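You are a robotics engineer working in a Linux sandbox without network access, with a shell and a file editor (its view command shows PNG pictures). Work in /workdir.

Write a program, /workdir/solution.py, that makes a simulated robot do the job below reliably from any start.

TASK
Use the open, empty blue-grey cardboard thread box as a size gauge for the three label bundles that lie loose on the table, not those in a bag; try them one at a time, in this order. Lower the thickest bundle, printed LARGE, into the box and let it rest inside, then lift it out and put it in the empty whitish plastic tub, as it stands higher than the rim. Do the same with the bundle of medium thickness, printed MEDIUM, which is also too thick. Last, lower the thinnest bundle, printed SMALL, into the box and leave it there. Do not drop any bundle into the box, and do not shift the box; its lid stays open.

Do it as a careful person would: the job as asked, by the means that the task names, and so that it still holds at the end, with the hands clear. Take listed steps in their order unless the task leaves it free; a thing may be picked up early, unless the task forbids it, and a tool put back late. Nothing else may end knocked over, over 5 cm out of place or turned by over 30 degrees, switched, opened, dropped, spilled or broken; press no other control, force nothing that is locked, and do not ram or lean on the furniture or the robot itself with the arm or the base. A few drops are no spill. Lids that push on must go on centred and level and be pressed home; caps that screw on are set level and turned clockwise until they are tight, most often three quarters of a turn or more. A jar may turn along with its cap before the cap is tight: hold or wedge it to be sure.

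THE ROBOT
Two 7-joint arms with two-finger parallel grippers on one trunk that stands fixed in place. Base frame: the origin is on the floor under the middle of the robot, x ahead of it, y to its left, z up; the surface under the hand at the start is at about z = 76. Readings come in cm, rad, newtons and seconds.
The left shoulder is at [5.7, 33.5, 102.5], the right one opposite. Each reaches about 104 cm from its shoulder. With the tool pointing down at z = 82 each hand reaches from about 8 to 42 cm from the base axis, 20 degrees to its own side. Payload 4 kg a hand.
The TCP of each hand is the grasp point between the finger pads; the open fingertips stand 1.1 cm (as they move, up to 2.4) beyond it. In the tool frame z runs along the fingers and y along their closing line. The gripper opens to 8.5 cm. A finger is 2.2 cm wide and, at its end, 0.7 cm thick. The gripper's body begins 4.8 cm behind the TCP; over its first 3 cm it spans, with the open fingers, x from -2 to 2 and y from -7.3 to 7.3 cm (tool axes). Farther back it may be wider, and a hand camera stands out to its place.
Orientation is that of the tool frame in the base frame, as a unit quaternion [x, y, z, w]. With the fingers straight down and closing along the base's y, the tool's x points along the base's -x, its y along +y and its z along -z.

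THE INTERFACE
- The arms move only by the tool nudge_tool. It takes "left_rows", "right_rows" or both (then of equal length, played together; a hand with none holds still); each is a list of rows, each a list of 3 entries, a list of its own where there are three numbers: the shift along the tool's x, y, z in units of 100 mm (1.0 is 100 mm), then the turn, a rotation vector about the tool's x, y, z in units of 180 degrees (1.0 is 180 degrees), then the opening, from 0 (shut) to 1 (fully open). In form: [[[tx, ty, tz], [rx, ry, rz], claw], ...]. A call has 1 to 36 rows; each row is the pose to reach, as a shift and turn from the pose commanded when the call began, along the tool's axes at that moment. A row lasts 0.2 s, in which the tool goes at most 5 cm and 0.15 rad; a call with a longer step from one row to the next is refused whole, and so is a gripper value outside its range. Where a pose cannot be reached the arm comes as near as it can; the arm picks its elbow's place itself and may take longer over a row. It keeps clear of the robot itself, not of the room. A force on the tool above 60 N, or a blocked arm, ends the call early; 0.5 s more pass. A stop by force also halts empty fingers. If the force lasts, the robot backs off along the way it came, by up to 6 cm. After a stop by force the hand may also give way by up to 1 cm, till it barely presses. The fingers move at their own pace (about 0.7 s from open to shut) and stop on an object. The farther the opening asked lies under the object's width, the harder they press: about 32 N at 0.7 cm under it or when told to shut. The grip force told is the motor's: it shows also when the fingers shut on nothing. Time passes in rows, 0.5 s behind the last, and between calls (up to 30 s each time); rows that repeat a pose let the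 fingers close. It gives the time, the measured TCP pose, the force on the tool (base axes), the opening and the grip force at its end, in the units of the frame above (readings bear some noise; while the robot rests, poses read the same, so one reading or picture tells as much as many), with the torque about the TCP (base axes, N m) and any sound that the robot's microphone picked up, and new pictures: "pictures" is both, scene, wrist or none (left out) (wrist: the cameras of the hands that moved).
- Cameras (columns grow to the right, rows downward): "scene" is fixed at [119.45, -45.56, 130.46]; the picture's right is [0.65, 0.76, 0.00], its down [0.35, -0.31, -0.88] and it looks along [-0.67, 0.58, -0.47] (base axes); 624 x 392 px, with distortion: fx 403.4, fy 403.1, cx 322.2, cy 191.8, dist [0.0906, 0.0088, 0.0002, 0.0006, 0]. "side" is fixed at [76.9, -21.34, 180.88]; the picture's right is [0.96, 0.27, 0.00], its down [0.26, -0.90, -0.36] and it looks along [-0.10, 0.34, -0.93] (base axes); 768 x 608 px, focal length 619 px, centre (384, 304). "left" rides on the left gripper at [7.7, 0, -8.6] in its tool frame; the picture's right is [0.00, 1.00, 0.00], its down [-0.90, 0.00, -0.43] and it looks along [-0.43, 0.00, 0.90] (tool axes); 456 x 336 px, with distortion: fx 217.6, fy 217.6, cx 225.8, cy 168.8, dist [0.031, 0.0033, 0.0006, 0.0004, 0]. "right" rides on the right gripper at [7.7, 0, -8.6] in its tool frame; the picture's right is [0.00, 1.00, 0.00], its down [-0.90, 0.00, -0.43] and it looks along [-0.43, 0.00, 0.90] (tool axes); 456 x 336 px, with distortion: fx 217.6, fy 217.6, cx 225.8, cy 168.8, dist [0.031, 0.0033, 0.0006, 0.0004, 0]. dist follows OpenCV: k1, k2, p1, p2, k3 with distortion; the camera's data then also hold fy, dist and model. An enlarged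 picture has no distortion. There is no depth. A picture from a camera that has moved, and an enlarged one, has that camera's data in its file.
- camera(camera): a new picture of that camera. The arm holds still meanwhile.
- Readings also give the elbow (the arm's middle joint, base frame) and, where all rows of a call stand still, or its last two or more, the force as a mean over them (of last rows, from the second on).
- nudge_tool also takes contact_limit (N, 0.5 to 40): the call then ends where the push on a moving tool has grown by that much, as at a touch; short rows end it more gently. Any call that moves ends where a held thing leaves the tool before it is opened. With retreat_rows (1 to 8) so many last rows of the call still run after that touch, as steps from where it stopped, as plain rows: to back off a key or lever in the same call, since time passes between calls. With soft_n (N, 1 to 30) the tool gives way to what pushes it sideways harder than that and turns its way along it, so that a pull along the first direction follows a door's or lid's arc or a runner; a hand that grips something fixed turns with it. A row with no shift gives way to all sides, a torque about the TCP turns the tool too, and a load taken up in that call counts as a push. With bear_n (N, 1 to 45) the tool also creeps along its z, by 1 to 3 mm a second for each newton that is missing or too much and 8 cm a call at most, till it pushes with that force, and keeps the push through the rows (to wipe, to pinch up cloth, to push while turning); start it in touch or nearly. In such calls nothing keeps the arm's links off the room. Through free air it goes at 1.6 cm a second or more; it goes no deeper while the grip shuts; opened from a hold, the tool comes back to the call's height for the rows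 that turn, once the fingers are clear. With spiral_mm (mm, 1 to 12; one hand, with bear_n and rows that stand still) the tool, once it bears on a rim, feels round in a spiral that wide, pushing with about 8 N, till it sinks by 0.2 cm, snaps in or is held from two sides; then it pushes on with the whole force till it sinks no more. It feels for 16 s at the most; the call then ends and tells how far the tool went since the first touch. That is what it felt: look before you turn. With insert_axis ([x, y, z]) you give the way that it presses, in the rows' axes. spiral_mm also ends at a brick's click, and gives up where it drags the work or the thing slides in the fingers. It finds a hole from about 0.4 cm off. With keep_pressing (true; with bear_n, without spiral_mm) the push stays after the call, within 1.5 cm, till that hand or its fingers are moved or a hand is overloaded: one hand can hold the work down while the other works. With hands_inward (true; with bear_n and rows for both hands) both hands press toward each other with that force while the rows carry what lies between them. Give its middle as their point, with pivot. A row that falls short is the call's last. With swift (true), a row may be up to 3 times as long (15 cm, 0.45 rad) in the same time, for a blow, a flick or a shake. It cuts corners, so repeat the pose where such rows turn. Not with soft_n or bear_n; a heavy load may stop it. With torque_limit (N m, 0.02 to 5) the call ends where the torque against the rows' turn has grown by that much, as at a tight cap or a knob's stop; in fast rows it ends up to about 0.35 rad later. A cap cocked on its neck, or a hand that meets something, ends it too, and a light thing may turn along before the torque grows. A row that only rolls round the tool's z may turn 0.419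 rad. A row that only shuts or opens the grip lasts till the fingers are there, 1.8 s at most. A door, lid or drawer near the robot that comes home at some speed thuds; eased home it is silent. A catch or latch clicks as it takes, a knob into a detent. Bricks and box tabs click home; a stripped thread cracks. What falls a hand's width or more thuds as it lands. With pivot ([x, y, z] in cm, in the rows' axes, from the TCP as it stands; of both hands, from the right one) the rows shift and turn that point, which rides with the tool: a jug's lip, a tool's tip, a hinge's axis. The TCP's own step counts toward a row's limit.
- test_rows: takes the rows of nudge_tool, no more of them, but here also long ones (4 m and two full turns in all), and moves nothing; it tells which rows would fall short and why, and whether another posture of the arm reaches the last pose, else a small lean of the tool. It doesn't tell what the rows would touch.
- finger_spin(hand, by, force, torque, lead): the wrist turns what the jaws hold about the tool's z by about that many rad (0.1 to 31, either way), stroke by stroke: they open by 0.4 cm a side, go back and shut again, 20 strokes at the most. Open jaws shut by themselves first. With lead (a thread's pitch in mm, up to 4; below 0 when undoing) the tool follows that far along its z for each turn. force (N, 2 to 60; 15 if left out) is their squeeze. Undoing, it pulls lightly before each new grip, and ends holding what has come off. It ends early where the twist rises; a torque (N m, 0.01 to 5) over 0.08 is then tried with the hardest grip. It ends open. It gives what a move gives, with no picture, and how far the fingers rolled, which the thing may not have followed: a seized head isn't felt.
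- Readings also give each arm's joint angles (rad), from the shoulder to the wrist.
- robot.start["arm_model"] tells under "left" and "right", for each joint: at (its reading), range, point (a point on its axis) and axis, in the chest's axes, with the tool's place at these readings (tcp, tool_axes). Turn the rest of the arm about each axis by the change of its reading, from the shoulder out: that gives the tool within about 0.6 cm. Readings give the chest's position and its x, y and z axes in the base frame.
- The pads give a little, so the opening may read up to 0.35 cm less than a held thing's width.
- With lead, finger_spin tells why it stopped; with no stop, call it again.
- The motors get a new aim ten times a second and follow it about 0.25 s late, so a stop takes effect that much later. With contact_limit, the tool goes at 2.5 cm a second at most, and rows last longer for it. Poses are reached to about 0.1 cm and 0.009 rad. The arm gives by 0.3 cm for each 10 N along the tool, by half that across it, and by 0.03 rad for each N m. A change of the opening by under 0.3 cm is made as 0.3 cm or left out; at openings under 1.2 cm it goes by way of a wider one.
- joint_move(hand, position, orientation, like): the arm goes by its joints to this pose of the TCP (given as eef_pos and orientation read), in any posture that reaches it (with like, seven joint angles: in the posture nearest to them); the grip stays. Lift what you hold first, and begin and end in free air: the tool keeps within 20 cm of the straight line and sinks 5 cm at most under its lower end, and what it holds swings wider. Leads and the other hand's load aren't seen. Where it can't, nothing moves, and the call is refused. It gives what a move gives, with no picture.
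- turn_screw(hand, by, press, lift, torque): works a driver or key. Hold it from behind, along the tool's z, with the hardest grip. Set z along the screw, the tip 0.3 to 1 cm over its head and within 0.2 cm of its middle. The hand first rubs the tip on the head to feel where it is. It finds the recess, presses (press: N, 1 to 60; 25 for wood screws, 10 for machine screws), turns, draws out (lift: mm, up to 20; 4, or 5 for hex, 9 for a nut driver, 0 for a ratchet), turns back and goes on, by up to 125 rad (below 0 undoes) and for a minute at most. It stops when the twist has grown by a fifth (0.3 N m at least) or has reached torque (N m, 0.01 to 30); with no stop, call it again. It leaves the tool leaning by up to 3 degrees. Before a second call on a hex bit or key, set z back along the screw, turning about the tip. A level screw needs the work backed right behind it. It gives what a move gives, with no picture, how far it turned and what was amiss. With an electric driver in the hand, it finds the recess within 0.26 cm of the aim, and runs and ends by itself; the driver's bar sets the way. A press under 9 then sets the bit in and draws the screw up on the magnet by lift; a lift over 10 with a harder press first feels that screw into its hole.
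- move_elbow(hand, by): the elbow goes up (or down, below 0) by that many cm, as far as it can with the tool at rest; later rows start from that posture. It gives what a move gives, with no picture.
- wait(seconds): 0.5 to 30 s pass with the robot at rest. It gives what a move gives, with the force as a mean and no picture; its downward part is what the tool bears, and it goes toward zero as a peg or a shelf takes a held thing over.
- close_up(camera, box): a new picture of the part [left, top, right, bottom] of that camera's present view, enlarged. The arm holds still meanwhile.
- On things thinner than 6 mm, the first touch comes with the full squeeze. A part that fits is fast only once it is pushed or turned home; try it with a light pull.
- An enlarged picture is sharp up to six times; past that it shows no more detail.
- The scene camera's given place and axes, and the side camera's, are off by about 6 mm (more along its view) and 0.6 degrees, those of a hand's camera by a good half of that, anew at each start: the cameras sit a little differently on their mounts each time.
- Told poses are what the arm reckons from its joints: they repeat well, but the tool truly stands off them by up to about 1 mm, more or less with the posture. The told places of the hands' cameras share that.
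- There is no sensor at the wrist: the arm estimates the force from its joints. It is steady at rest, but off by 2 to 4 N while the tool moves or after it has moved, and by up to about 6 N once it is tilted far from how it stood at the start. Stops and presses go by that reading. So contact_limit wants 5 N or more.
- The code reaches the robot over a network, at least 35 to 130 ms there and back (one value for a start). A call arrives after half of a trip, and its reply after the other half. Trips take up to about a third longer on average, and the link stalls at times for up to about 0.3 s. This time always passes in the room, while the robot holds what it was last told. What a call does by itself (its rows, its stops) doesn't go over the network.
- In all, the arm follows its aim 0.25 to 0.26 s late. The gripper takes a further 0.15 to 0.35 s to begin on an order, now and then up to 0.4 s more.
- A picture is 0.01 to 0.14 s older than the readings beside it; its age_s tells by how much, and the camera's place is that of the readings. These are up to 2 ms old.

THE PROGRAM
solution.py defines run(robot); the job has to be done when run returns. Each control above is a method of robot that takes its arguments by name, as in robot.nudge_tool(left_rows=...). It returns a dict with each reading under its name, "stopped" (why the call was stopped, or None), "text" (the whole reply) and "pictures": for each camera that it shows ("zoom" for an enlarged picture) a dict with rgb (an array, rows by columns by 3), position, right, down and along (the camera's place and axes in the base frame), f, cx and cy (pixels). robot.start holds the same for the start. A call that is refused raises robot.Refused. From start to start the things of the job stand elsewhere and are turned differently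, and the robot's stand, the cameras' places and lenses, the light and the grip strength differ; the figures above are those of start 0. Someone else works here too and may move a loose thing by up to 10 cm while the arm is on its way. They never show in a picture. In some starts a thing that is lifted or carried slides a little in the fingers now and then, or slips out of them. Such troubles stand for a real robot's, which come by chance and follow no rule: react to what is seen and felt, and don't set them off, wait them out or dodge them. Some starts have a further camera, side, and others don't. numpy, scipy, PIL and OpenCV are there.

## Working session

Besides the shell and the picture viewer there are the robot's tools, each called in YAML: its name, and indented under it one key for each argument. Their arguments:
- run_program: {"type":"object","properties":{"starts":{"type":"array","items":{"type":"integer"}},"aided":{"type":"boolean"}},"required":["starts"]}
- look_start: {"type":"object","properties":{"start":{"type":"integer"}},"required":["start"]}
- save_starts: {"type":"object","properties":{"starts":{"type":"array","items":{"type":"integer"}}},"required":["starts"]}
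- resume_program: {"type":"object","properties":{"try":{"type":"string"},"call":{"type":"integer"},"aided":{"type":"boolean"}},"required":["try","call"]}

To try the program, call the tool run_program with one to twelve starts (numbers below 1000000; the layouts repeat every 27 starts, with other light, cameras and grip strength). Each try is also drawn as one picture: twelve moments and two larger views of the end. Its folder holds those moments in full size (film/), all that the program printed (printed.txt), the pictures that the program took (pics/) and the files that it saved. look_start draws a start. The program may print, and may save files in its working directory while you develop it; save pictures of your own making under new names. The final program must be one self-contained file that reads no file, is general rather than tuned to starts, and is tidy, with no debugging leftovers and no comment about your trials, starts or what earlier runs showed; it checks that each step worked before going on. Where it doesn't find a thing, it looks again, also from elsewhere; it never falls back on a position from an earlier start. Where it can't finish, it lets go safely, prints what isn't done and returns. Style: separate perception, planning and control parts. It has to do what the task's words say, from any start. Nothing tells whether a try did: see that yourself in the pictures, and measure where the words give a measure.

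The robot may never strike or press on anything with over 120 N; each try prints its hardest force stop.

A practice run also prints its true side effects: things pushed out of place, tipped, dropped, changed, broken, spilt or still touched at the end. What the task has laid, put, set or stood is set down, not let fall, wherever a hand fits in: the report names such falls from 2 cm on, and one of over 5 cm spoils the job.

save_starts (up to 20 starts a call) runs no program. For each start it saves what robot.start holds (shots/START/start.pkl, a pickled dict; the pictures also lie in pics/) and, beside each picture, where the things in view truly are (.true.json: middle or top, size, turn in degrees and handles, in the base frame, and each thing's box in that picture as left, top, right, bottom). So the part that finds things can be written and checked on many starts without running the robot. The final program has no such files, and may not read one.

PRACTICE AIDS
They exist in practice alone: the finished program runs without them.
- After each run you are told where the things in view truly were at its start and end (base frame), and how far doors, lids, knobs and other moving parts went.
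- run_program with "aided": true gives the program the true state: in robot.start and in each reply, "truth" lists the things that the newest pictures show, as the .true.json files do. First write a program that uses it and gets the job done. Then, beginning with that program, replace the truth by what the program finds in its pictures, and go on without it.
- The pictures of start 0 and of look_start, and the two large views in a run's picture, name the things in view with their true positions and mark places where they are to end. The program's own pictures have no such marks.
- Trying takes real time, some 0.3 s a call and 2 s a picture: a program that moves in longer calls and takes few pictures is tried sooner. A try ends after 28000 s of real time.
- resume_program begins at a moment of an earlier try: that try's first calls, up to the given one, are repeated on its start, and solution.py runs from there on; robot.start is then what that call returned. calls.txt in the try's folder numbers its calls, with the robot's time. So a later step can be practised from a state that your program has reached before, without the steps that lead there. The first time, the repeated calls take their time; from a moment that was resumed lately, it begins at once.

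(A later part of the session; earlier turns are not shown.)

run_program:
  starts: [1,3,4,5,6,12]
  aided: true

```text
start 1: the program ran to its end; ended at 367 s after 192 calls; force stops 0; side effects: none; picture: runs/010_start1/film.png
truly, at the start (base frame, cm): bundle of 200 LARGE labels middle [68.9, -3.4, 77.6], turned -25.0 degrees; top thread box middle [81.6, -24.8, 82.4], turned -89.0 degrees; spare tub middle [87.4, 6.4, 81.9], turned 126.0 degrees; bundle of 150 MEDIUM labels middle [52.4, -6.9, 77.2], turned -83.0 degrees; bundle of 100 SMALL labels middle [58.9, 11.0, 76.8], turned -149.0 degrees; ribbon end of the tied rolls middle [37.5, -36.1, 83.7], its own corners [[42.2, -32.5, 82.7], [32.2, -34.4, 80.8], [31.7, -33.9, 84.2], [42.2, -32.5, 86.2]], 53% lying open; tied label rolls middle [36.7, -31.3, 81.6], turned -90.0 degrees; care label middle [50.6, -24.6, 78.1], its own corners [[47.7, -26.1, 77.5], [50.5, -27.9, 78.4], [53.5, -23.2, 78.6], [50.7, -21.3, 77.8]], 100% lying open; size label middle [49.4, -27.3, 78.1], its own corners [[46.5, -26.1, 77.1], [47.0, -29.5, 77.6], [52.3, -28.5, 79.0], [51.8, -25.1, 78.6]], 100% lying open; care label middle [49.9, -25.5, 77.9], its own corners [[49.2, -22.3, 77.5], [46.9, -24.8, 76.8], [50.5, -28.7, 78.4], [52.9, -26.2, 79.0]], 100% lying open; size label middle [49.8, -28.8, 78.3], its own corners [[51.2, -25.7, 78.3], [47.8, -26.4, 77.2], [48.5, -31.8, 78.6], [51.8, -31.1, 79.4]], 100% lying open; size label middle [51.8, -23.9, 78.2], its own corners [[48.9, -22.5, 77.3], [49.3, -26.0, 77.8], [54.7, -25.3, 79.0], [54.3, -21.8, 78.7]], 100% lying open; care label middle [49.6, -23.7, 77.4], its own corners [[52.6, -22.6, 78.1], [50.1, -20.4, 77.3], [46.5, -24.8, 76.7],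 [49.1, -27.0, 77.5]], 100% lying open; care label middle [52.2, -23.4, 78.0], its own corners [[55.2, -22.2, 78.5], [52.5, -20.1, 77.8], [49.1, -24.5, 77.6], [51.8, -26.7, 78.3]], 100% lying open; care label middle [49.9, -31.4, 78.5], its own corners [[47.2, -33.0, 77.5], [49.8, -34.7, 78.8], [52.7, -29.9, 79.4], [49.9, -28.2, 78.0]], 100% lying open; size label middle [48.3, -26.6, 76.9], its own corners [[45.6, -28.3, 76.0], [48.6, -29.9, 76.8], [51.0, -24.9, 77.8], [48.0, -23.3, 76.8]], 100% lying open
truly, at the end (base frame, cm): bundle of 200 LARGE labels middle [90.3, 5.3, 78.0], turned -107.0 degrees; top thread box middle [81.7, -24.7, 82.4], turned -89.0 degrees; spare tub middle [87.4, 6.4, 81.9], turned 126.0 degrees; bundle of 150 MEDIUM labels middle [88.4, 6.0, 80.8], turned -109.0 degrees; bundle of 100 SMALL labels middle [81.5, -24.6, 82.4], turned 91.0 degrees; ribbon end of the tied rolls middle [37.5, -36.1, 83.7], its own corners [[42.2, -32.5, 82.7], [32.2, -34.4, 80.8], [31.7, -33.9, 84.2], [42.2, -32.5, 86.2]], 53% lying open; tied label rolls middle [36.7, -31.3, 81.6], turned -90.0 degrees; fourth label of the ribbon middle [48.1, -55.7, 80.9], its own corners [[45.9, -53.7, 80.1], [45.5, -57.2, 80.1], [50.3, -57.8, 80.3], [50.7, -54.3, 80.3]], 99% lying open; care label middle [50.9, -37.8, 78.6], its own corners [[54.0, -37.1, 79.7], [51.5, -34.7, 79.5], [47.9, -38.5, 77.4], [50.4, -40.9, 77.7]], 100% lying open; concrete weight middle [48.2, 31.1, 78.6], turned -90.0 degrees; brand label middle [46.6, -36.8, 77.3], its own corners [[43.6, -35.8, 76.3], [44.4, -39.2, 76.6], [49.5, -37.8, 78.6], [48.7, -34.5, 78.0]], 100% lying open; brand label middle [48.3, -41.4, 77.1], its own corners [[45.2, -40.6, 76.3], [46.4, -43.9, 76.1], [51.4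, -42.2, 77.9], [50.2, -38.9, 78.2]], 100% lying open; care label middle [52.5, -32.7, 79.5], its own corners [[55.3, -30.9, 79.4], [52.1, -29.4, 79.4], [49.7, -34.4, 79.6], [52.9, -35.9, 79.7]], 100% lying open; care label middle [49.3, -34.1, 78.1], its own corners [[46.8, -32.2, 77.1], [46.6, -35.7, 77.0], [51.8, -36.0, 79.1], [52.1, -32.5, 79.2]], 100% lying open; brand label middle [46.8, -40.4, 76.8], its own corners [[48.6, -43.2, 76.9], [50.0, -40.1, 77.8], [45.1, -37.6, 76.7], [43.6, -40.7, 76.1]], 100% lying open; label tub middle [57.3, -49.2, 81.9], turned -90.0 degrees
truly, parts that move: top thread box lid turns from 0 (shut) to 150 (open) degrees: 150 at the start, 150 to 150 on the way, 150 at the end; middle thread box lid turns from 0 (shut) to 150 (open) degrees: -0 at the start, -0 to -0 on the way, -0 at the end; bottom thread box lid turns from 0 (shut) to 150 (open) degrees: -0 at the start, -0 to -0 on the way, -0 at the end
LARGE rests in the box, its top 1.2 cm above the rim
LARGE lies in the tub 1.7800000000000002 [90.74523654  4.96399716 79.61477511]
MEDIUM rests in the box, its top 0.3 cm above the rim
MEDIUM lies in the tub 1.9500000000000004 [88.88630441  5.72893306 82.1115509 ]
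SMALL rests in the box, its top 0.5 cm below the rim
Done: LARGE and MEDIUM are in the tub, SMALL is in the box

start 3: the program ran to its end; ended at 403 s after 212 calls; force stops 0; side effects: none; picture: runs/010_start3/film.png
truly, at the start (base frame, cm): bundle of 200 LARGE labels middle [55.2, -1.4, 77.6], turned -119.0 degrees; top thread box middle [81.6, -14.7, 82.4], turned -89.0 degrees; spare tub middle [92.4, 13.3, 81.9], turned -105.0 degrees; bundle of 150 MEDIUM labels middle [44.8, 14.8, 77.2], turned -102.0 degrees; bundle of 100 SMALL labels middle [36.1, -5.7, 76.8], turned -172.0 degrees; ribbon end of the tied rolls middle [37.5, -26.1, 83.7], its own corners [[42.2, -22.5, 82.7], [32.2, -24.4, 80.8], [31.7, -23.9, 84.2], [42.2, -22.5, 86.2]], 53% lying open; tied label rolls middle [36.7, -21.3, 81.6], turned -90.0 degrees; size label middle [49.4, -17.3, 78.1], its own corners [[46.5, -16.0, 77.1], [47.0, -19.5, 77.6], [52.3, -18.5, 79.0], [51.8, -15.1, 78.6]], 100% lying open; care label middle [50.6, -14.6, 78.1], its own corners [[47.7, -16.1, 77.5], [50.5, -17.9, 78.4], [53.5, -13.2, 78.6], [50.7, -11.3, 77.8]], 100% lying open; care label middle [49.9, -15.5, 77.9], its own corners [[49.2, -12.3, 77.5], [46.9, -14.8, 76.8], [50.6, -18.7, 78.4], [53.0, -16.2, 79.0]], 100% lying open; size label middle [49.8, -18.8, 78.3], its own corners [[51.2, -15.7, 78.3], [47.8, -16.4, 77.2], [48.5, -21.8, 78.6], [51.8, -21.1, 79.4]], 100% lying open; care label middle [49.9, -21.4, 78.5], its own corners [[47.2, -23.0, 77.5], [49.8, -24.7, 78.8], [52.7, -19.9, 79.4], [49.9, -18.2, 78.0]], 100% lying open; care label middle [49.6, -13.7, 77.4], its own corners [[52.6, -12.6, 78.1], [50.1, -10.4, 77.3], [46.6, -14.8, 76.7], [49.1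, -17.0, 77.5]], 100% lying open; size label middle [51.8, -13.9, 78.2], its own corners [[48.9, -12.5, 77.3], [49.3, -16.0, 77.8], [54.7, -15.3, 79.0], [54.3, -11.8, 78.7]], 100% lying open; size label middle [48.3, -16.6, 76.9], its own corners [[45.6, -18.3, 76.0], [48.6, -19.9, 76.8], [51.0, -14.9, 77.8], [48.0, -13.3, 76.8]], 100% lying open; care label middle [52.2, -13.4, 78.0], its own corners [[55.3, -12.2, 78.5], [52.5, -10.1, 77.8], [49.1, -14.5, 77.6], [51.8, -16.6, 78.3]], 100% lying open
truly, at the end (base frame, cm): bundle of 200 LARGE labels middle [95.3, 12.5, 78.0], turned -104.0 degrees; top thread box middle [81.7, -14.7, 82.4], turned -89.0 degrees; spare tub middle [92.4, 13.3, 81.9], turned -105.0 degrees; bundle of 150 MEDIUM labels middle [95.5, 12.7, 80.8], turned 82.0 degrees; bundle of 100 SMALL labels middle [81.6, -14.6, 82.4], turned 107.0 degrees; fourth label of the ribbon middle [48.1, -45.7, 80.9], its own corners [[46.0, -43.7, 80.1], [45.5, -47.2, 80.1], [50.3, -47.8, 80.3], [50.8, -44.3, 80.3]], 99% lying open; ribbon end of the tied rolls middle [37.5, -26.1, 83.7], its own corners [[42.2, -22.5, 82.7], [32.2, -24.4, 80.8], [31.7, -23.9, 84.2], [42.2, -22.5, 86.2]], 53% lying open; label roll middle [48.1, -45.7, 78.7], turned -97.0 degrees; concrete weight middle [48.2, 41.1, 78.6], turned -90.0 degrees; label tub middle [57.3, -39.2, 81.9], turned -90.0 degrees; third label of the ribbon middle [50.2, -46.0, 77.8], its own corners [[50.8, -44.3, 80.3], [50.4, -47.8, 80.3], [48.2, -47.5, 76.0], [48.7, -44.1, 76.0]], 54% lying open; end label of the ribbon middle [40.0, -44.7, 76.0], its own corners [[43.0, -43.4, 76.0], [42.6, -46.8, 76.0], [37.0, -46.1, 76.0], [37.4, -42.7, 76.0]], 100% lying open; second label of the ribbon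 middle [45.6, -45.4, 76.0], its own corners [[48.6, -44.1, 76.0], [48.2, -47.5, 76.0], [42.6, -46.8, 76.0], [43.1, -43.4, 76.0]], 100% lying open; single cut label middle [37.5, -40.0, 76.0], its own corners [[36.4, -36.9, 76.0], [34.2, -39.6, 76.0], [38.6, -43.1, 76.1], [40.8, -40.3, 76.0]], 100% lying open; brand label middle [48.3, -31.4, 77.1], its own corners [[45.2, -30.6, 76.3], [46.4, -33.9, 76.1], [51.4, -32.1, 77.9], [50.2, -28.9, 78.2]], 100% lying open; care label middle [50.9, -27.8, 78.6], its own corners [[54.0, -27.1, 79.7], [51.5, -24.7, 79.5], [48.0, -28.5, 77.4], [50.4, -30.9, 77.7]], 100% lying open
truly, parts that move: top thread box lid turns from 0 (shut) to 150 (open) degrees: 150 at the start, 150 to 150 on the way, 150 at the end; middle thread box lid turns from 0 (shut) to 150 (open) degrees: -0 at the start, -0 to -0 on the way, -0 at the end; bottom thread box lid turns from 0 (shut) to 150 (open) degrees: -0 at the start, -0 to -0 on the way, -0 at the end
LARGE no longer lies where it was seen
LARGE rests in the box, its top 1.1 cm above the rim
LARGE lies in the tub 1.7800000000000002 [96.07923656 12.31375046 79.72640131]
MEDIUM rests in the box, its top 0.3 cm above the rim
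MEDIUM lies in the tub 2.1900000000000004 [94.98084109 12.59231943 82.16825334]
SMALL rests in the box, its top 0.5 cm below the rim
Done: LARGE and MEDIUM are in the tub, SMALL is in the box

start 4: the program ran to its end; ended at 453 s after 239 calls; force stops 0; side effects: none; picture: runs/010_start4/film.png
truly, at the start (base frame, cm): bundle of 200 LARGE labels middle [50.2, 6.1, 77.6], turned 140.0 degrees; top thread box middle [76.6, -19.8, 82.4], turned -89.0 degrees; spare tub middle [76.9, 12.2, 81.9], turned 145.0 degrees; bundle of 150 MEDIUM labels middle [41.5, 15.6, 77.2], turned 137.0 degrees; bundle of 100 SMALL labels middle [31.4, -5.3, 76.8], turned -111.0 degrees; ribbon end of the tied rolls middle [32.5, -31.1, 83.7], its own corners [[37.2, -27.5, 82.7], [27.2, -29.4, 80.8], [26.7, -28.9, 84.2], [37.2, -27.5, 86.2]], 53% lying open; tied label rolls middle [31.7, -26.3, 81.6], turned -90.0 degrees; concrete weight middle [43.2, 36.1, 78.6], turned -90.0 degrees; size label middle [44.4, -22.3, 78.1], its own corners [[41.5, -21.0, 77.1], [42.0, -24.5, 77.6], [47.3, -23.5, 79.0], [46.8, -20.1, 78.6]], 100% lying open; care label middle [45.6, -19.6, 78.1], its own corners [[42.7, -21.1, 77.5], [45.5, -22.9, 78.4], [48.5, -18.2, 78.6], [45.7, -16.3, 77.8]], 100% lying open; care label middle [44.9, -20.5, 77.9], its own corners [[44.2, -17.3, 77.5], [41.9, -19.8, 76.8], [45.6, -23.7, 78.4], [47.9, -21.2, 79.0]], 100% lying open; size label middle [44.8, -23.8, 78.3], its own corners [[46.2, -20.7, 78.3], [42.8, -21.4, 77.2], [43.5, -26.8, 78.6], [46.8, -26.1, 79.4]], 100% lying open; size label middle [46.8, -18.9, 78.2], its own corners [[43.9, -17.5, 77.3], [44.3, -21.0, 77.8], [49.7, -20.3, 79.0], [49.3, -16.8, 78.7]],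 100% lying open; care label middle [44.6, -18.7, 77.4], its own corners [[47.6, -17.6, 78.1], [45.1, -15.4, 77.3], [41.5, -19.8, 76.7], [44.1, -22.0, 77.5]], 100% lying open; care label middle [47.2, -18.4, 78.0], its own corners [[50.2, -17.2, 78.5], [47.5, -15.1, 77.8], [44.1, -19.5, 77.6], [46.8, -21.6, 78.3]], 100% lying open; care label middle [44.9, -26.4, 78.5], its own corners [[42.2, -28.0, 77.5], [44.8, -29.7, 78.8], [47.7, -24.9, 79.4], [44.9, -23.2, 78.0]], 100% lying open
truly, at the end (base frame, cm): bundle of 200 LARGE labels middle [77.7, 11.8, 78.0], turned 73.0 degrees; top thread box middle [76.8, -19.8, 82.4], turned -89.0 degrees; spare tub middle [76.9, 12.2, 81.9], turned 145.0 degrees; bundle of 150 MEDIUM labels middle [77.5, 12.0, 80.8], turned 73.0 degrees; bundle of 100 SMALL labels middle [76.6, -19.8, 82.4], turned 91.0 degrees; ribbon end of the tied rolls middle [32.5, -31.1, 83.7], its own corners [[37.2, -27.5, 82.7], [27.2, -29.4, 80.8], [26.7, -28.9, 84.2], [37.2, -27.5, 86.2]], 53% lying open; fourth label of the ribbon middle [43.1, -50.7, 80.9], its own corners [[40.9, -48.7, 80.1], [40.5, -52.2, 80.1], [45.3, -52.8, 80.3], [45.7, -49.3, 80.3]], 99% lying open; label tub middle [52.3, -44.2, 81.9], turned -90.0 degrees; concrete weight middle [43.2, 36.1, 78.6], turned -90.0 degrees; label roll middle [43.1, -50.7, 78.7], turned -97.0 degrees; care label middle [45.9, -32.8, 78.6], its own corners [[49.0, -32.1, 79.7], [46.5, -29.7, 79.5], [42.9, -33.5, 77.4], [45.4, -35.9, 77.7]], 100% lying open; size label middle [48.1, -35.2, 78.0], its own corners [[45.0, -36.2, 77.6], [47.8, -38.0, 76.4], [51.2, -34.1, 78.3], [48.5, -32.4, 79.9]], 100% lying open; brand label middle [43.3, -36.4, 77.1], its own corners [[40.2, -35.6, 76.3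], [41.4, -38.9, 76.1], [46.4, -37.1, 77.9], [45.2, -33.9, 78.2]], 100% lying open; third label of the ribbon middle [45.2, -51.0, 77.8], its own corners [[45.8, -49.3, 80.3], [45.3, -52.8, 80.3], [43.2, -52.5, 76.0], [43.7, -49.1, 76.0]], 54% lying open; brand label middle [41.8, -35.4, 76.8], its own corners [[43.6, -38.2, 76.9], [45.0, -35.1, 77.8], [40.1, -32.6, 76.7], [38.6, -35.7, 76.1]], 100% lying open; care label middle [49.4, -29.1, 79.4], its own corners [[51.0, -26.2, 79.1], [47.5, -26.3, 79.3], [47.7, -31.9, 79.8], [51.2, -31.8, 79.5]], 100% lying open
truly, parts that move: middle thread box lid turns from 0 (shut) to 150 (open) degrees: -0 at the start, -0 to -0 on the way, -0 at the end; top thread box lid turns from 0 (shut) to 150 (open) degrees: 150 at the start, 150 to 150 on the way, 150 at the end; bottom thread box lid turns from 0 (shut) to 150 (open) degrees: -0 at the start, -0 to -0 on the way, -0 at the end
LARGE no longer lies where it was seen
LARGE rests in the box, its top 1.2 cm above the rim
LARGE lies in the tub 2.2000000000000006 [77.07520539 11.94882787 79.58824128]
MEDIUM rests in the box, its top 0.4 cm above the rim
MEDIUM lies in the tub 2.3600000000000003 [76.90548385 12.07667687 81.9721701 ]
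SMALL rests in the box, its top 0.4 cm below the rim
Done: LARGE and MEDIUM are in the tub, SMALL is in the box

start 5: the program ran to its end; ended at 372 s after 200 calls; force stops 0; side effects: none; picture: runs/010_start5/film.png
truly, at the start (base frame, cm): bundle of 200 LARGE labels middle [70.2, -11.6, 77.6], turned -127.0 degrees; top thread box middle [81.6, -24.7, 82.4], turned -89.0 degrees; spare tub middle [70.3, 9.6, 81.9], turned -89.0 degrees; bundle of 150 MEDIUM labels middle [48.5, -13.4, 77.2], turned -158.0 degrees; bundle of 100 SMALL labels middle [45.2, 13.1, 76.8], turned -42.0 degrees; ribbon end of the tied rolls middle [37.5, -36.1, 83.7], its own corners [[42.2, -32.5, 82.7], [32.2, -34.4, 80.8], [31.7, -33.9, 84.2], [42.2, -32.5, 86.2]], 53% lying open; tied label rolls middle [36.7, -31.3, 81.6], turned -90.0 degrees; concrete weight middle [48.2, 31.1, 78.6], turned -90.0 degrees; care label middle [49.7, -31.3, 78.5], its own corners [[47.1, -33.0, 77.3], [49.7, -34.5, 78.9], [52.3, -29.6, 79.6], [49.7, -28.0, 77.8]], 100% lying open; care label middle [52.3, -32.4, 79.5], its own corners [[54.9, -30.4, 79.6], [51.6, -29.2, 79.7], [49.6, -34.4, 79.5], [52.9, -35.6, 79.6]], 100% lying open; size label middle [49.2, -28.5, 77.9], its own corners [[50.3, -25.4, 78.0], [47.2, -26.4, 76.6], [48.1, -31.6, 78.2], [51.2, -30.7, 79.5]], 100% lying open; size label middle [48.2, -26.9, 77.4], its own corners [[45.4, -25.9, 76.1], [46.1, -29.3, 76.6], [51.1, -27.9, 78.7], [50.4, -24.5, 78.1]], 100% lying open; care label middle [49.5, -24.2, 77.6], its own corners [[46.8, -25.8, 76.8], [49.6, -27.5, 77.9], [52.4, -22.7, 78.4], [49.5, -21.0, 77.3]], 100% lying open; care label middle [49.0, -25.2, 77.4], its own corners [[48.2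, -22.1, 76.7], [46.0, -24.7, 76.1], [49.7, -28.4, 78.0], [51.9, -25.8, 78.8]], 100% lying open; size label middle [52.7, -29.8, 78.7], its own corners [[55.7, -31.0, 78.9], [55.1, -27.6, 78.4], [49.7, -28.7, 78.0], [50.3, -32.0, 78.9]], 100% lying open; size label middle [50.9, -23.5, 77.9], its own corners [[48.1, -22.2, 76.7], [48.4, -25.7, 77.2], [53.6, -24.8, 79.1], [53.3, -21.4, 78.6]], 100% lying open
truly, at the end (base frame, cm): bundle of 200 LARGE labels middle [71.8, 10.7, 78.0], turned -55.0 degrees; top thread box middle [81.7, -24.7, 82.4], turned -89.0 degrees; spare tub middle [70.3, 9.6, 81.9], turned -89.0 degrees; bundle of 150 MEDIUM labels middle [71.3, 10.3, 80.8], turned -56.0 degrees; bundle of 100 SMALL labels middle [81.5, -24.6, 82.4], turned -89.0 degrees; ribbon end of the tied rolls middle [37.5, -36.1, 83.7], its own corners [[42.2, -32.5, 82.7], [32.2, -34.4, 80.8], [31.7, -33.9, 84.2], [42.2, -32.5, 86.2]], 53% lying open; tied label rolls middle [36.7, -31.3, 81.6], turned -90.0 degrees; fourth label of the ribbon middle [48.1, -55.7, 80.9], its own corners [[46.0, -53.7, 80.1], [45.5, -57.2, 80.1], [50.3, -57.8, 80.3], [50.8, -54.3, 80.3]], 99% lying open; care label middle [50.9, -37.8, 78.6], its own corners [[53.9, -37.1, 79.8], [51.4, -34.7, 79.5], [47.9, -38.6, 77.4], [50.5, -41.0, 77.7]], 100% lying open; care label middle [52.2, -32.4, 79.5], its own corners [[54.9, -30.4, 79.6], [51.6, -29.2, 79.7], [49.6, -34.4, 79.5], [52.9, -35.6, 79.7]], 100% lying open; brand label middle [48.0, -41.6, 77.0], its own corners [[44.8, -40.8, 76.3], [46.0, -44.1, 76.0], [51.1, -42.4, 77.8], [49.8, -39.1, 78.0]], 100% lying open; brand label middle [46.3, -36.8, 77.1], its own corners [[43.3, -35.8, 76.2], [44.1, -39.2, 76.6], [49.2, -37.8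, 78.4], [48.5, -34.4, 77.8]], 100% lying open; brand label middle [46.7, -40.5, 76.8], its own corners [[48.4, -43.3, 76.8], [49.9, -40.3, 77.7], [45.0, -37.6, 76.6], [43.5, -40.7, 76.1]], 100% lying open; brand label middle [48.1, -37.2, 77.3], its own corners [[48.6, -40.4, 77.0], [50.9, -38.3, 78.6], [47.7, -33.9, 77.4], [45.2, -36.1, 76.2]], 100% lying open; care label middle [49.2, -34.0, 78.1], its own corners [[46.6, -32.2, 77.0], [46.6, -35.7, 76.9], [51.8, -35.7, 79.1], [51.8, -32.2, 79.2]], 100% lying open; label tub middle [57.3, -49.2, 81.9], turned -90.0 degrees
truly, parts that move: top thread box lid turns from 0 (shut) to 150 (open) degrees: 150 at the start, 150 to 150 on the way, 150 at the end; middle thread box lid turns from 0 (shut) to 150 (open) degrees: -0 at the start, -0 to -0 on the way, -0 at the end; bottom thread box lid turns from 0 (shut) to 150 (open) degrees: -0 at the start, -0 to -0 on the way, -0 at the end
LARGE no longer lies where it was seen
LARGE rests in the box, its top 1.1 cm above the rim
LARGE lies in the tub 1.5500000000000003 [72.17574527 11.13838076 79.56516535]
MEDIUM rests in the box, its top 0.3 cm above the rim
MEDIUM lies in the tub 1.7200000000000004 [71.60021871 10.76157728 81.94906137]
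SMALL rests in the box, its top 0.5 cm below the rim
Done: LARGE and MEDIUM are in the tub, SMALL is in the box

start 6: the program ran to its end; ended at 438 s after 228 calls; force stops 0; side effects: none; picture: runs/010_start6/film.png
truly, at the start (base frame, cm): bundle of 200 LARGE labels middle [70.7, -7.4, 77.6], turned -26.0 degrees; top thread box middle [76.6, -24.7, 82.4], turned -89.0 degrees; spare tub middle [88.9, 18.0, 81.9], turned -114.0 degrees; bundle of 150 MEDIUM labels middle [35.9, 9.9, 77.2], turned 67.0 degrees; bundle of 100 SMALL labels middle [54.4, 9.0, 76.8], turned 61.0 degrees; care label middle [45.6, -24.6, 78.1], its own corners [[42.7, -26.1, 77.5], [45.5, -27.9, 78.4], [48.5, -23.2, 78.6], [45.7, -21.3, 77.8]], 100% lying open; size label middle [46.8, -23.9, 78.2], its own corners [[43.9, -22.5, 77.3], [44.3, -26.0, 77.8], [49.7, -25.3, 79.0], [49.3, -21.8, 78.7]], 100% lying open; ribbon end of the tied rolls middle [32.5, -36.1, 83.7], its own corners [[37.2, -32.5, 82.7], [27.2, -34.4, 80.8], [26.7, -33.9, 84.2], [37.2, -32.5, 86.2]], 53% lying open; care label middle [47.2, -23.4, 78.0], its own corners [[50.3, -22.2, 78.5], [47.5, -20.1, 77.8], [44.1, -24.5, 77.6], [46.8, -26.6, 78.3]], 100% lying open; tied label rolls middle [31.7, -31.3, 81.6], turned -90.0 degrees; care label middle [44.9, -25.5, 77.9], its own corners [[44.2, -22.3, 77.5], [41.9, -24.8, 76.8], [45.6, -28.7, 78.4], [48.0, -26.2, 79.0]], 100% lying open; size label middle [44.4, -27.3, 78.1], its own corners [[41.5, -26.0, 77.1], [42.0, -29.5, 77.6], [47.3, -28.5, 79.0], [46.8, -25.1, 78.6]], 100% lying open; care label middle [44.6, -23.7, 77.4], its own corners [[47.6, -22.6, 78.1], [45.1, -20.4, 77.3], [41.6, -24.8, 76.7], [44.1, -27.0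, 77.5]], 100% lying open; size label middle [44.8, -28.8, 78.3], its own corners [[46.2, -25.7, 78.3], [42.8, -26.4, 77.2], [43.5, -31.8, 78.6], [46.8, -31.1, 79.4]], 100% lying open; size label middle [47.7, -29.8, 78.7], its own corners [[50.7, -31.0, 78.9], [50.1, -27.6, 78.4], [44.7, -28.7, 78.1], [45.3, -32.0, 78.8]], 100% lying open; care label middle [46.5, -21.9, 76.9], its own corners [[47.7, -24.8, 78.0], [49.7, -22.2, 76.8], [45.2, -18.9, 76.1], [43.2, -21.6, 77.0]], 100% lying open
truly, at the end (base frame, cm): bundle of 200 LARGE labels middle [91.4, 17.7, 78.0], turned -104.0 degrees; top thread box middle [76.7, -24.7, 82.4], turned -88.0 degrees; spare tub middle [88.9, 18.0, 81.9], turned -114.0 degrees; bundle of 150 MEDIUM labels middle [88.9, 18.1, 80.8], turned -101.0 degrees; bundle of 100 SMALL labels middle [76.5, -24.7, 82.4], turned 91.0 degrees; ribbon end of the tied rolls middle [32.5, -36.1, 83.7], its own corners [[37.2, -32.5, 82.7], [27.2, -34.4, 80.8], [26.7, -33.9, 84.2], [37.2, -32.5, 86.2]], 53% lying open; label tub middle [52.3, -49.2, 81.9], turned -90.0 degrees; care label middle [45.9, -37.8, 78.6], its own corners [[49.0, -37.1, 79.7], [46.5, -34.7, 79.5], [43.0, -38.5, 77.4], [45.4, -40.9, 77.7]], 100% lying open; fourth label of the ribbon middle [43.1, -55.7, 80.9], its own corners [[41.0, -53.7, 80.1], [40.5, -57.2, 80.1], [45.3, -57.8, 80.3], [45.8, -54.3, 80.3]], 99% lying open; tied label rolls middle [31.7, -31.3, 81.6], turned -90.0 degrees; care label middle [47.5, -32.7, 79.5], its own corners [[50.3, -30.9, 79.4], [47.1, -29.4, 79.4], [44.7, -34.4, 79.6], [47.9, -35.9, 79.7]], 100% lying open; care label middle [49.4, -34.1, 79.4], its own corners [[51.0, -31.2, 79.1], [47.5, -31.3, 79.3], [47.7, -36.9, 79.8],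 [51.2, -36.8, 79.5]], 100% lying open; size label middle [48.1, -40.1, 78.0], its own corners [[45.0, -41.2, 77.6], [47.8, -43.0, 76.4], [51.2, -39.0, 78.3], [48.5, -37.4, 79.9]], 100% lying open; care label middle [44.3, -34.1, 78.1], its own corners [[41.8, -32.2, 77.1], [41.6, -35.7, 77.0], [46.8, -36.0, 79.1], [47.1, -32.5, 79.2]], 100% lying open; brand label middle [43.3, -41.4, 77.1], its own corners [[40.2, -40.6, 76.3], [41.4, -43.9, 76.1], [46.4, -42.1, 77.9], [45.2, -38.9, 78.2]], 100% lying open; brand label middle [41.6, -36.8, 77.3], its own corners [[38.6, -35.8, 76.3], [39.4, -39.2, 76.6], [44.5, -37.8, 78.6], [43.8, -34.4, 78.0]], 100% lying open
truly, parts that move: middle thread box lid turns from 0 (shut) to 150 (open) degrees: -0 at the start, -0 to -0 on the way, -0 at the end; top thread box lid turns from 0 (shut) to 150 (open) degrees: 150 at the start, 150 to 150 on the way, 150 at the end; bottom thread box lid turns from 0 (shut) to 150 (open) degrees: -0 at the start, -0 to -0 on the way, -0 at the end
LARGE rests in the box, its top 1.0 cm above the rim
LARGE lies in the tub 1.3000000000000003 [91.81646192 17.52640516 79.63476905]
MEDIUM rests in the box, its top 0.2 cm above the rim
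MEDIUM lies in the tub 1.4600000000000002 [89.37670971 18.07338977 82.3055101 ]
SMALL rests in the box, its top 0.6 cm below the rim
Done: LARGE and MEDIUM are in the tub, SMALL is in the box

start 12: the program ran to its end; ended at 349 s after 187 calls; force stops 0; side effects: none; picture: runs/010_start12/film.png
truly, at the start (base frame, cm): bundle of 200 LARGE labels middle [75.6, 4.9, 77.6], turned -20.0 degrees; top thread box middle [76.6, -14.7, 82.4], turned -89.0 degrees; spare tub middle [61.3, 4.2, 81.9], turned -178.0 degrees; bundle of 150 MEDIUM labels middle [33.0, -5.9, 77.2], turned -161.0 degrees; bundle of 100 SMALL labels middle [36.5, 13.9, 76.8], turned -95.0 degrees; ribbon end of the tied rolls middle [32.5, -26.1, 83.7], its own corners [[37.2, -22.5, 82.7], [27.2, -24.4, 80.8], [26.7, -23.9, 84.2], [37.2, -22.5, 86.2]], 53% lying open; tied label rolls middle [31.7, -21.3, 81.6], turned -90.0 degrees; concrete weight middle [43.2, 41.1, 78.6], turned -90.0 degrees; size label middle [44.4, -17.3, 78.1], its own corners [[41.5, -16.0, 77.1], [42.0, -19.5, 77.6], [47.3, -18.5, 79.0], [46.8, -15.1, 78.6]], 100% lying open; care label middle [45.6, -14.6, 78.1], its own corners [[42.7, -16.1, 77.5], [45.5, -17.9, 78.4], [48.5, -13.2, 78.6], [45.7, -11.3, 77.8]], 100% lying open; size label middle [44.8, -18.8, 78.3], its own corners [[46.2, -15.7, 78.3], [42.8, -16.4, 77.2], [43.5, -21.8, 78.6], [46.8, -21.1, 79.4]], 100% lying open; care label middle [44.9, -15.5, 77.9], its own corners [[44.2, -12.3, 77.5], [41.9, -14.8, 76.8], [45.6, -18.7, 78.4], [48.0, -16.2, 79.0]], 100% lying open; care label middle [44.9, -21.4, 78.5], its own corners [[42.2, -23.0, 77.5], [44.8, -24.7, 78.8], [47.7, -19.9, 79.4], [44.9, -18.2, 78.0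]], 100% lying open; size label middle [46.8, -13.9, 78.2], its own corners [[43.9, -12.5, 77.3], [44.3, -16.0, 77.8], [49.7, -15.3, 79.0], [49.3, -11.8, 78.7]], 100% lying open; care label middle [47.5, -22.7, 79.5], its own corners [[50.3, -20.9, 79.4], [47.1, -19.4, 79.4], [44.7, -24.4, 79.6], [47.9, -25.9, 79.7]], 100% lying open; size label middle [47.7, -19.8, 78.7], its own corners [[50.7, -21.0, 78.9], [50.1, -17.6, 78.4], [44.7, -18.7, 78.1], [45.3, -22.0, 78.8]], 100% lying open
truly, at the end (base frame, cm): bundle of 200 LARGE labels middle [65.5, 8.0, 78.0], turned -53.0 degrees; top thread box middle [76.8, -14.7, 82.4], turned -89.0 degrees; spare tub middle [65.1, 7.6, 81.9], turned -174.0 degrees; bundle of 150 MEDIUM labels middle [65.1, 7.7, 80.8], turned 125.0 degrees; bundle of 100 SMALL labels middle [76.5, -14.5, 82.4], turned 105.0 degrees; fourth label of the ribbon middle [43.1, -45.7, 80.9], its own corners [[41.0, -43.7, 80.1], [40.5, -47.2, 80.1], [45.3, -47.8, 80.3], [45.8, -44.3, 80.3]], 99% lying open; label tub middle [52.3, -39.2, 81.9], turned -90.0 degrees; label roll middle [43.1, -45.7, 78.7], turned -97.0 degrees; concrete weight middle [43.2, 41.1, 78.6], turned -90.0 degrees; ribbon end of the tied rolls middle [32.5, -26.1, 83.7], its own corners [[37.2, -22.5, 82.7], [27.2, -24.4, 80.8], [26.7, -23.9, 84.2], [37.2, -22.5, 86.2]], 53% lying open; third label of the ribbon middle [45.2, -46.0, 77.8], its own corners [[45.8, -44.3, 80.3], [45.4, -47.8, 80.3], [43.2, -47.5, 76.0], [43.7, -44.1, 76.0]], 54% lying open; second label of the ribbon middle [40.6, -45.4, 76.0], its own corners [[43.6, -44.1, 76.0], [43.2, -47.5, 76.0], [37.6, -46.8, 76.0], [38.1, -43.4, 76.0]], 100% lying open; size label middle [49.7, -40.1, 76.5],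 its own corners [[50.2, -36.9, 76.6], [47.0, -38.2, 76.5], [49.2, -43.4, 76.5], [52.4, -42.0, 76.5]], 100% lying open; care label middle [45.9, -27.8, 78.6], its own corners [[49.0, -27.1, 79.7], [46.5, -24.7, 79.5], [43.0, -28.5, 77.4], [45.4, -30.9, 77.7]], 100% lying open; brand label middle [43.3, -31.4, 77.1], its own corners [[40.2, -30.6, 76.3], [41.4, -33.9, 76.1], [46.4, -32.1, 77.9], [45.2, -28.9, 78.2]], 100% lying open; size label middle [48.1, -30.1, 78.0], its own corners [[45.0, -31.2, 77.6], [47.8, -33.0, 76.4], [51.2, -29.0, 78.3], [48.5, -27.4, 79.9]], 100% lying open
truly, parts that move: top thread box lid turns from 0 (shut) to 150 (open) degrees: 150 at the start, 150 to 150 on the way, 150 at the end; middle thread box lid turns from 0 (shut) to 150 (open) degrees: -0 at the start, -0 to -0 on the way, -0 at the end; bottom thread box lid turns from 0 (shut) to 150 (open) degrees: -0 at the start, -0 to -0 on the way, -0 at the end
LARGE rests in the box, its top 1.1 cm above the rim
LARGE lies in the tub 1.3900000000000003 [65.81516802  8.56020158 79.47204192]
MEDIUM rests in the box, its top 0.3 cm above the rim
MEDIUM lies in the tub 1.6900000000000004 [64.51357579  7.50263939 81.78846717]
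SMALL rests in the box, its top 0.5 cm below the rim
Done: LARGE and MEDIUM are in the tub, SMALL is in the box
```

```bash
cd /workdir; ls -la --time-style=full-iso runs/010*/log.pkl | cut -c30-; cat > moves.py <<'E'
import sys,re,glob
for run in sys.argv[1:]:
  for f in sorted(glob.glob(f'/workdir/runs/{run}*/trace.txt')):
    print('==',f.split('/')[3]); last={}; since=[]
    for line in open(f):
        m=re.match(r'(\d+) look \d+ \w+ (\[.*\])',line)
        if m:
            for n,c,y in eval(m.group(2)):
                if n in('thread','spare'):
                    if n in last and (last[n]!=(c,y)): print('  ',m.group(1),n,last[n],'->',c,y,'after',since)
                    last[n]=(c,y)
            since=[]
        elif line[0].isdigit():
            t=line.split()[3]
            if 'travel' not in t: since.append('/'.join(t.split('/')[-2:]))
E
python3 moves.py 010; grep -h "stopped" runs/010_start4/trace.txt | cut -c1-150; grep PLAN runs/010_start12/trace.txt | cut -c1-220
```

```text
1373 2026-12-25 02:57:35.836759078 +0000 runs/010_start1/log.pkl
1542 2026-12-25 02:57:25.860758713 +0000 runs/010_start12/log.pkl
5016 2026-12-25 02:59:37.144763512 +0000 runs/010_start3/log.pkl
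9256 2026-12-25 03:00:18.072765007 +0000 runs/010_start4/log.pkl
2018 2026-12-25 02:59:13.012762630 +0000 runs/010_start5/log.pkl
5768 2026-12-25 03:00:44.192765962 +0000 runs/010_start6/log.pkl
== 010_start1
   51 thread ([81.6, -24.8, 82.4], -89.0) -> [81.7, -24.7, 82.4] -89.0 after ['set_down/feel', 'let_go/set_opening', 'let_go/move']
== 010_start12
   34 spare ([61.3, 4.2, 81.9], -178.0) -> [66.3, 7.0, 81.9] -176.0 after []
   53 spare ([66.3, 7.0, 81.9], -176.0) -> [65.1, 7.6, 81.9] -174.0 after ['pick/feel', 'grip/set_opening', 'pick/move', 'set_down/feel', 'let_go/set_opening', 'let_go/move']
   75 thread ([76.6, -14.7, 82.4], -89.0) -> [76.7, -14.8, 82.4] -88.0 after ['set_down/feel', 'let_go/set_opening', 'let_go/move']
   133 thread ([76.7, -14.8, 82.4], -88.0) -> [76.7, -14.8, 82.4] -89.0 after ['set_down/feel', 'let_go/set_opening', 'let_go/move']
   182 thread ([76.7, -14.8, 82.4], -89.0) -> [76.8, -14.7, 82.4] -89.0 after ['set_down/feel', 'let_go/set_opening', 'let_go/move']
== 010_start3
   63 thread ([81.6, -14.7, 82.4], -89.0) -> [81.7, -14.7, 82.4] -89.0 after ['set_down/feel', 'let_go/set_opening', 'let_go/move']
   84 thread ([81.7, -14.7, 82.4], -89.0) -> [81.6, -14.7, 82.4] -88.0 after ['pick/feel', 'grip/set_opening', 'pick/move', 'set_down/feel', 'let_go/set_opening', 'let_go/move']
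   154 thread ([81.6, -14.7, 82.4], -88.0) -> [81.7, -14.7, 82.4] -88.0 after ['pick/feel', 'grip/set_opening', 'pick/move', 'set_down/feel', 'let_go/set_opening', 'let_go/move']
   207 thread ([81.7, -14.7, 82.4], -88.0) -> [81.7, -14.7, 82.4] -89.0 after ['set_down/feel', 'let_go/set_opening', 'let_go/move']
== 010_start4
   130 thread ([76.6, -19.8, 82.4], -89.0) -> [76.7, -19.7, 82.4] -89.0 after ['set_down/feel', 'let_go/set_opening', 'let_go/move']
   150 thread ([76.7, -19.7, 82.4], -89.0) -> [76.7, -19.8, 82.4] -89.0 after ['pick/feel', 'grip/set_opening', 'pick/move', 'set_down/feel', 'let_go/set_opening', 'let_go/move']
   234 thread ([76.7, -19.8, 82.4], -89.0) -> [76.8, -19.8, 82.4] -89.0 after ['set_down/feel', 'let_go/set_opening', 'let_go/move']
== 010_start5
   79 thread ([81.6, -24.7, 82.4], -89.0) -> [81.7, -24.7, 82.4] -89.0 after ['pick/feel', 'grip/set_opening', 'pick/move']
== 010_start6
   49 thread ([76.6, -24.7, 82.4], -89.0) -> [76.6, -24.7, 82.4] -88.0 after ['set_down/feel', 'let_go/set_opening', 'let_go/move']
   156 thread ([76.6, -24.7, 82.4], -88.0) -> [76.7, -24.7, 82.4] -88.0 after ['set_down/feel', 'let_go/set_opening', 'let_go/move']
55 t108 r lay_in_box/set_down/feel 31 [ 76.41 -19.73  84.88] err 0.89 0.2 gap 3.51 F [1.3, -2.0, 2.9] stopped in row 27 (right hand): the force on the
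76 t146 r lay_on_table/set_down/feel 30 [61.89 -2.97 79.24] err 0.93 0.4 gap 3.51 F [0.3, -0.3, 3.0] stopped in row 26 (right hand): the force on the 
125 t239 r lay_in_box/set_down/feel 30 [ 76.47 -19.81  84.45] err 0.82 0.3 gap 3.48 F [1.8, 0.1, 3.2] stopped in row 28 (right hand): the force on the
144 t275 r lay_on_table/set_down/feel 30 [61.76 -3.06 79.04] err 1.09 0.2 gap 3.48 F [1.4, -0.3, 3.1] stopped in row 24 (right hand): the force on the
229 t439 r lay_in_box/set_down/feel 30 [ 74.87 -19.8   84.59] err 0.96 0.2 gap 3.48 F [1.7, 0.0, 3.0] stopped in row 26 (right hand): the force on the
PLAN LARGE plan_to_box [75.5   5.   77.57] yaw 160 True False ('left', 'cost 5.20', np.float64(5.6), 'lean 7 7', array([52.3, 20.8, 79.8])) box [ 76.49 -14.56  83.65] tub [61.29  4.29 87.87] 2.5s
PLAN LARGE plan_to_box [52.06 21.02 77.67] yaw 150 True True ('right', 'cost 0.03', np.float64(3.5), 'lean 7 8', array([ 76.3, -14.6,  84.9])) box [ 76.49 -14.56  83.65] tub [61.29  4.29 87.87] 0.1s
PLAN LARGE plan_to_tub [ 76.29 -14.41  83.15] yaw 108 True True ('right', 'cost 0.96', np.float64(3.5), 'lean 7 0', array([61.3,  4.3, 82.1])) box [ 76.49 -14.56  83.65] tub [61.29  4.29 87.87] 0.3s
PLAN MEDIUM plan_to_box [33.05 -5.75 77.21] yaw -160 True True ('right', 'cost 1.29', np.float64(3.5), 'lean 7 7', array([ 76.3, -14.6,  84.5])) box [ 76.49 -14.56  83.65] tub [64.98  7.63 87.67] 0.4s
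PLAN MEDIUM plan_to_tub [ 76.24 -14.61  82.8 ] yaw 108 True True ('right', 'cost 0.14', np.float64(3.5), 'lean 7 5', array([64.9,  7.6, 82.4])) box [ 76.49 -14.56  83.65] tub [64.98  7.63 87.67] 0.3s
PLAN SMALL plan_to_box [36.6  14.   76.82] yaw -96 True True ('right', 'cost 1.74', np.float64(3.5), 'lean 8 8', array([ 76.3, -14.6,  84.5])) box [ 76.49 -14.56  83.65] tub [64.99  7.62 87.69] 0.4s
```

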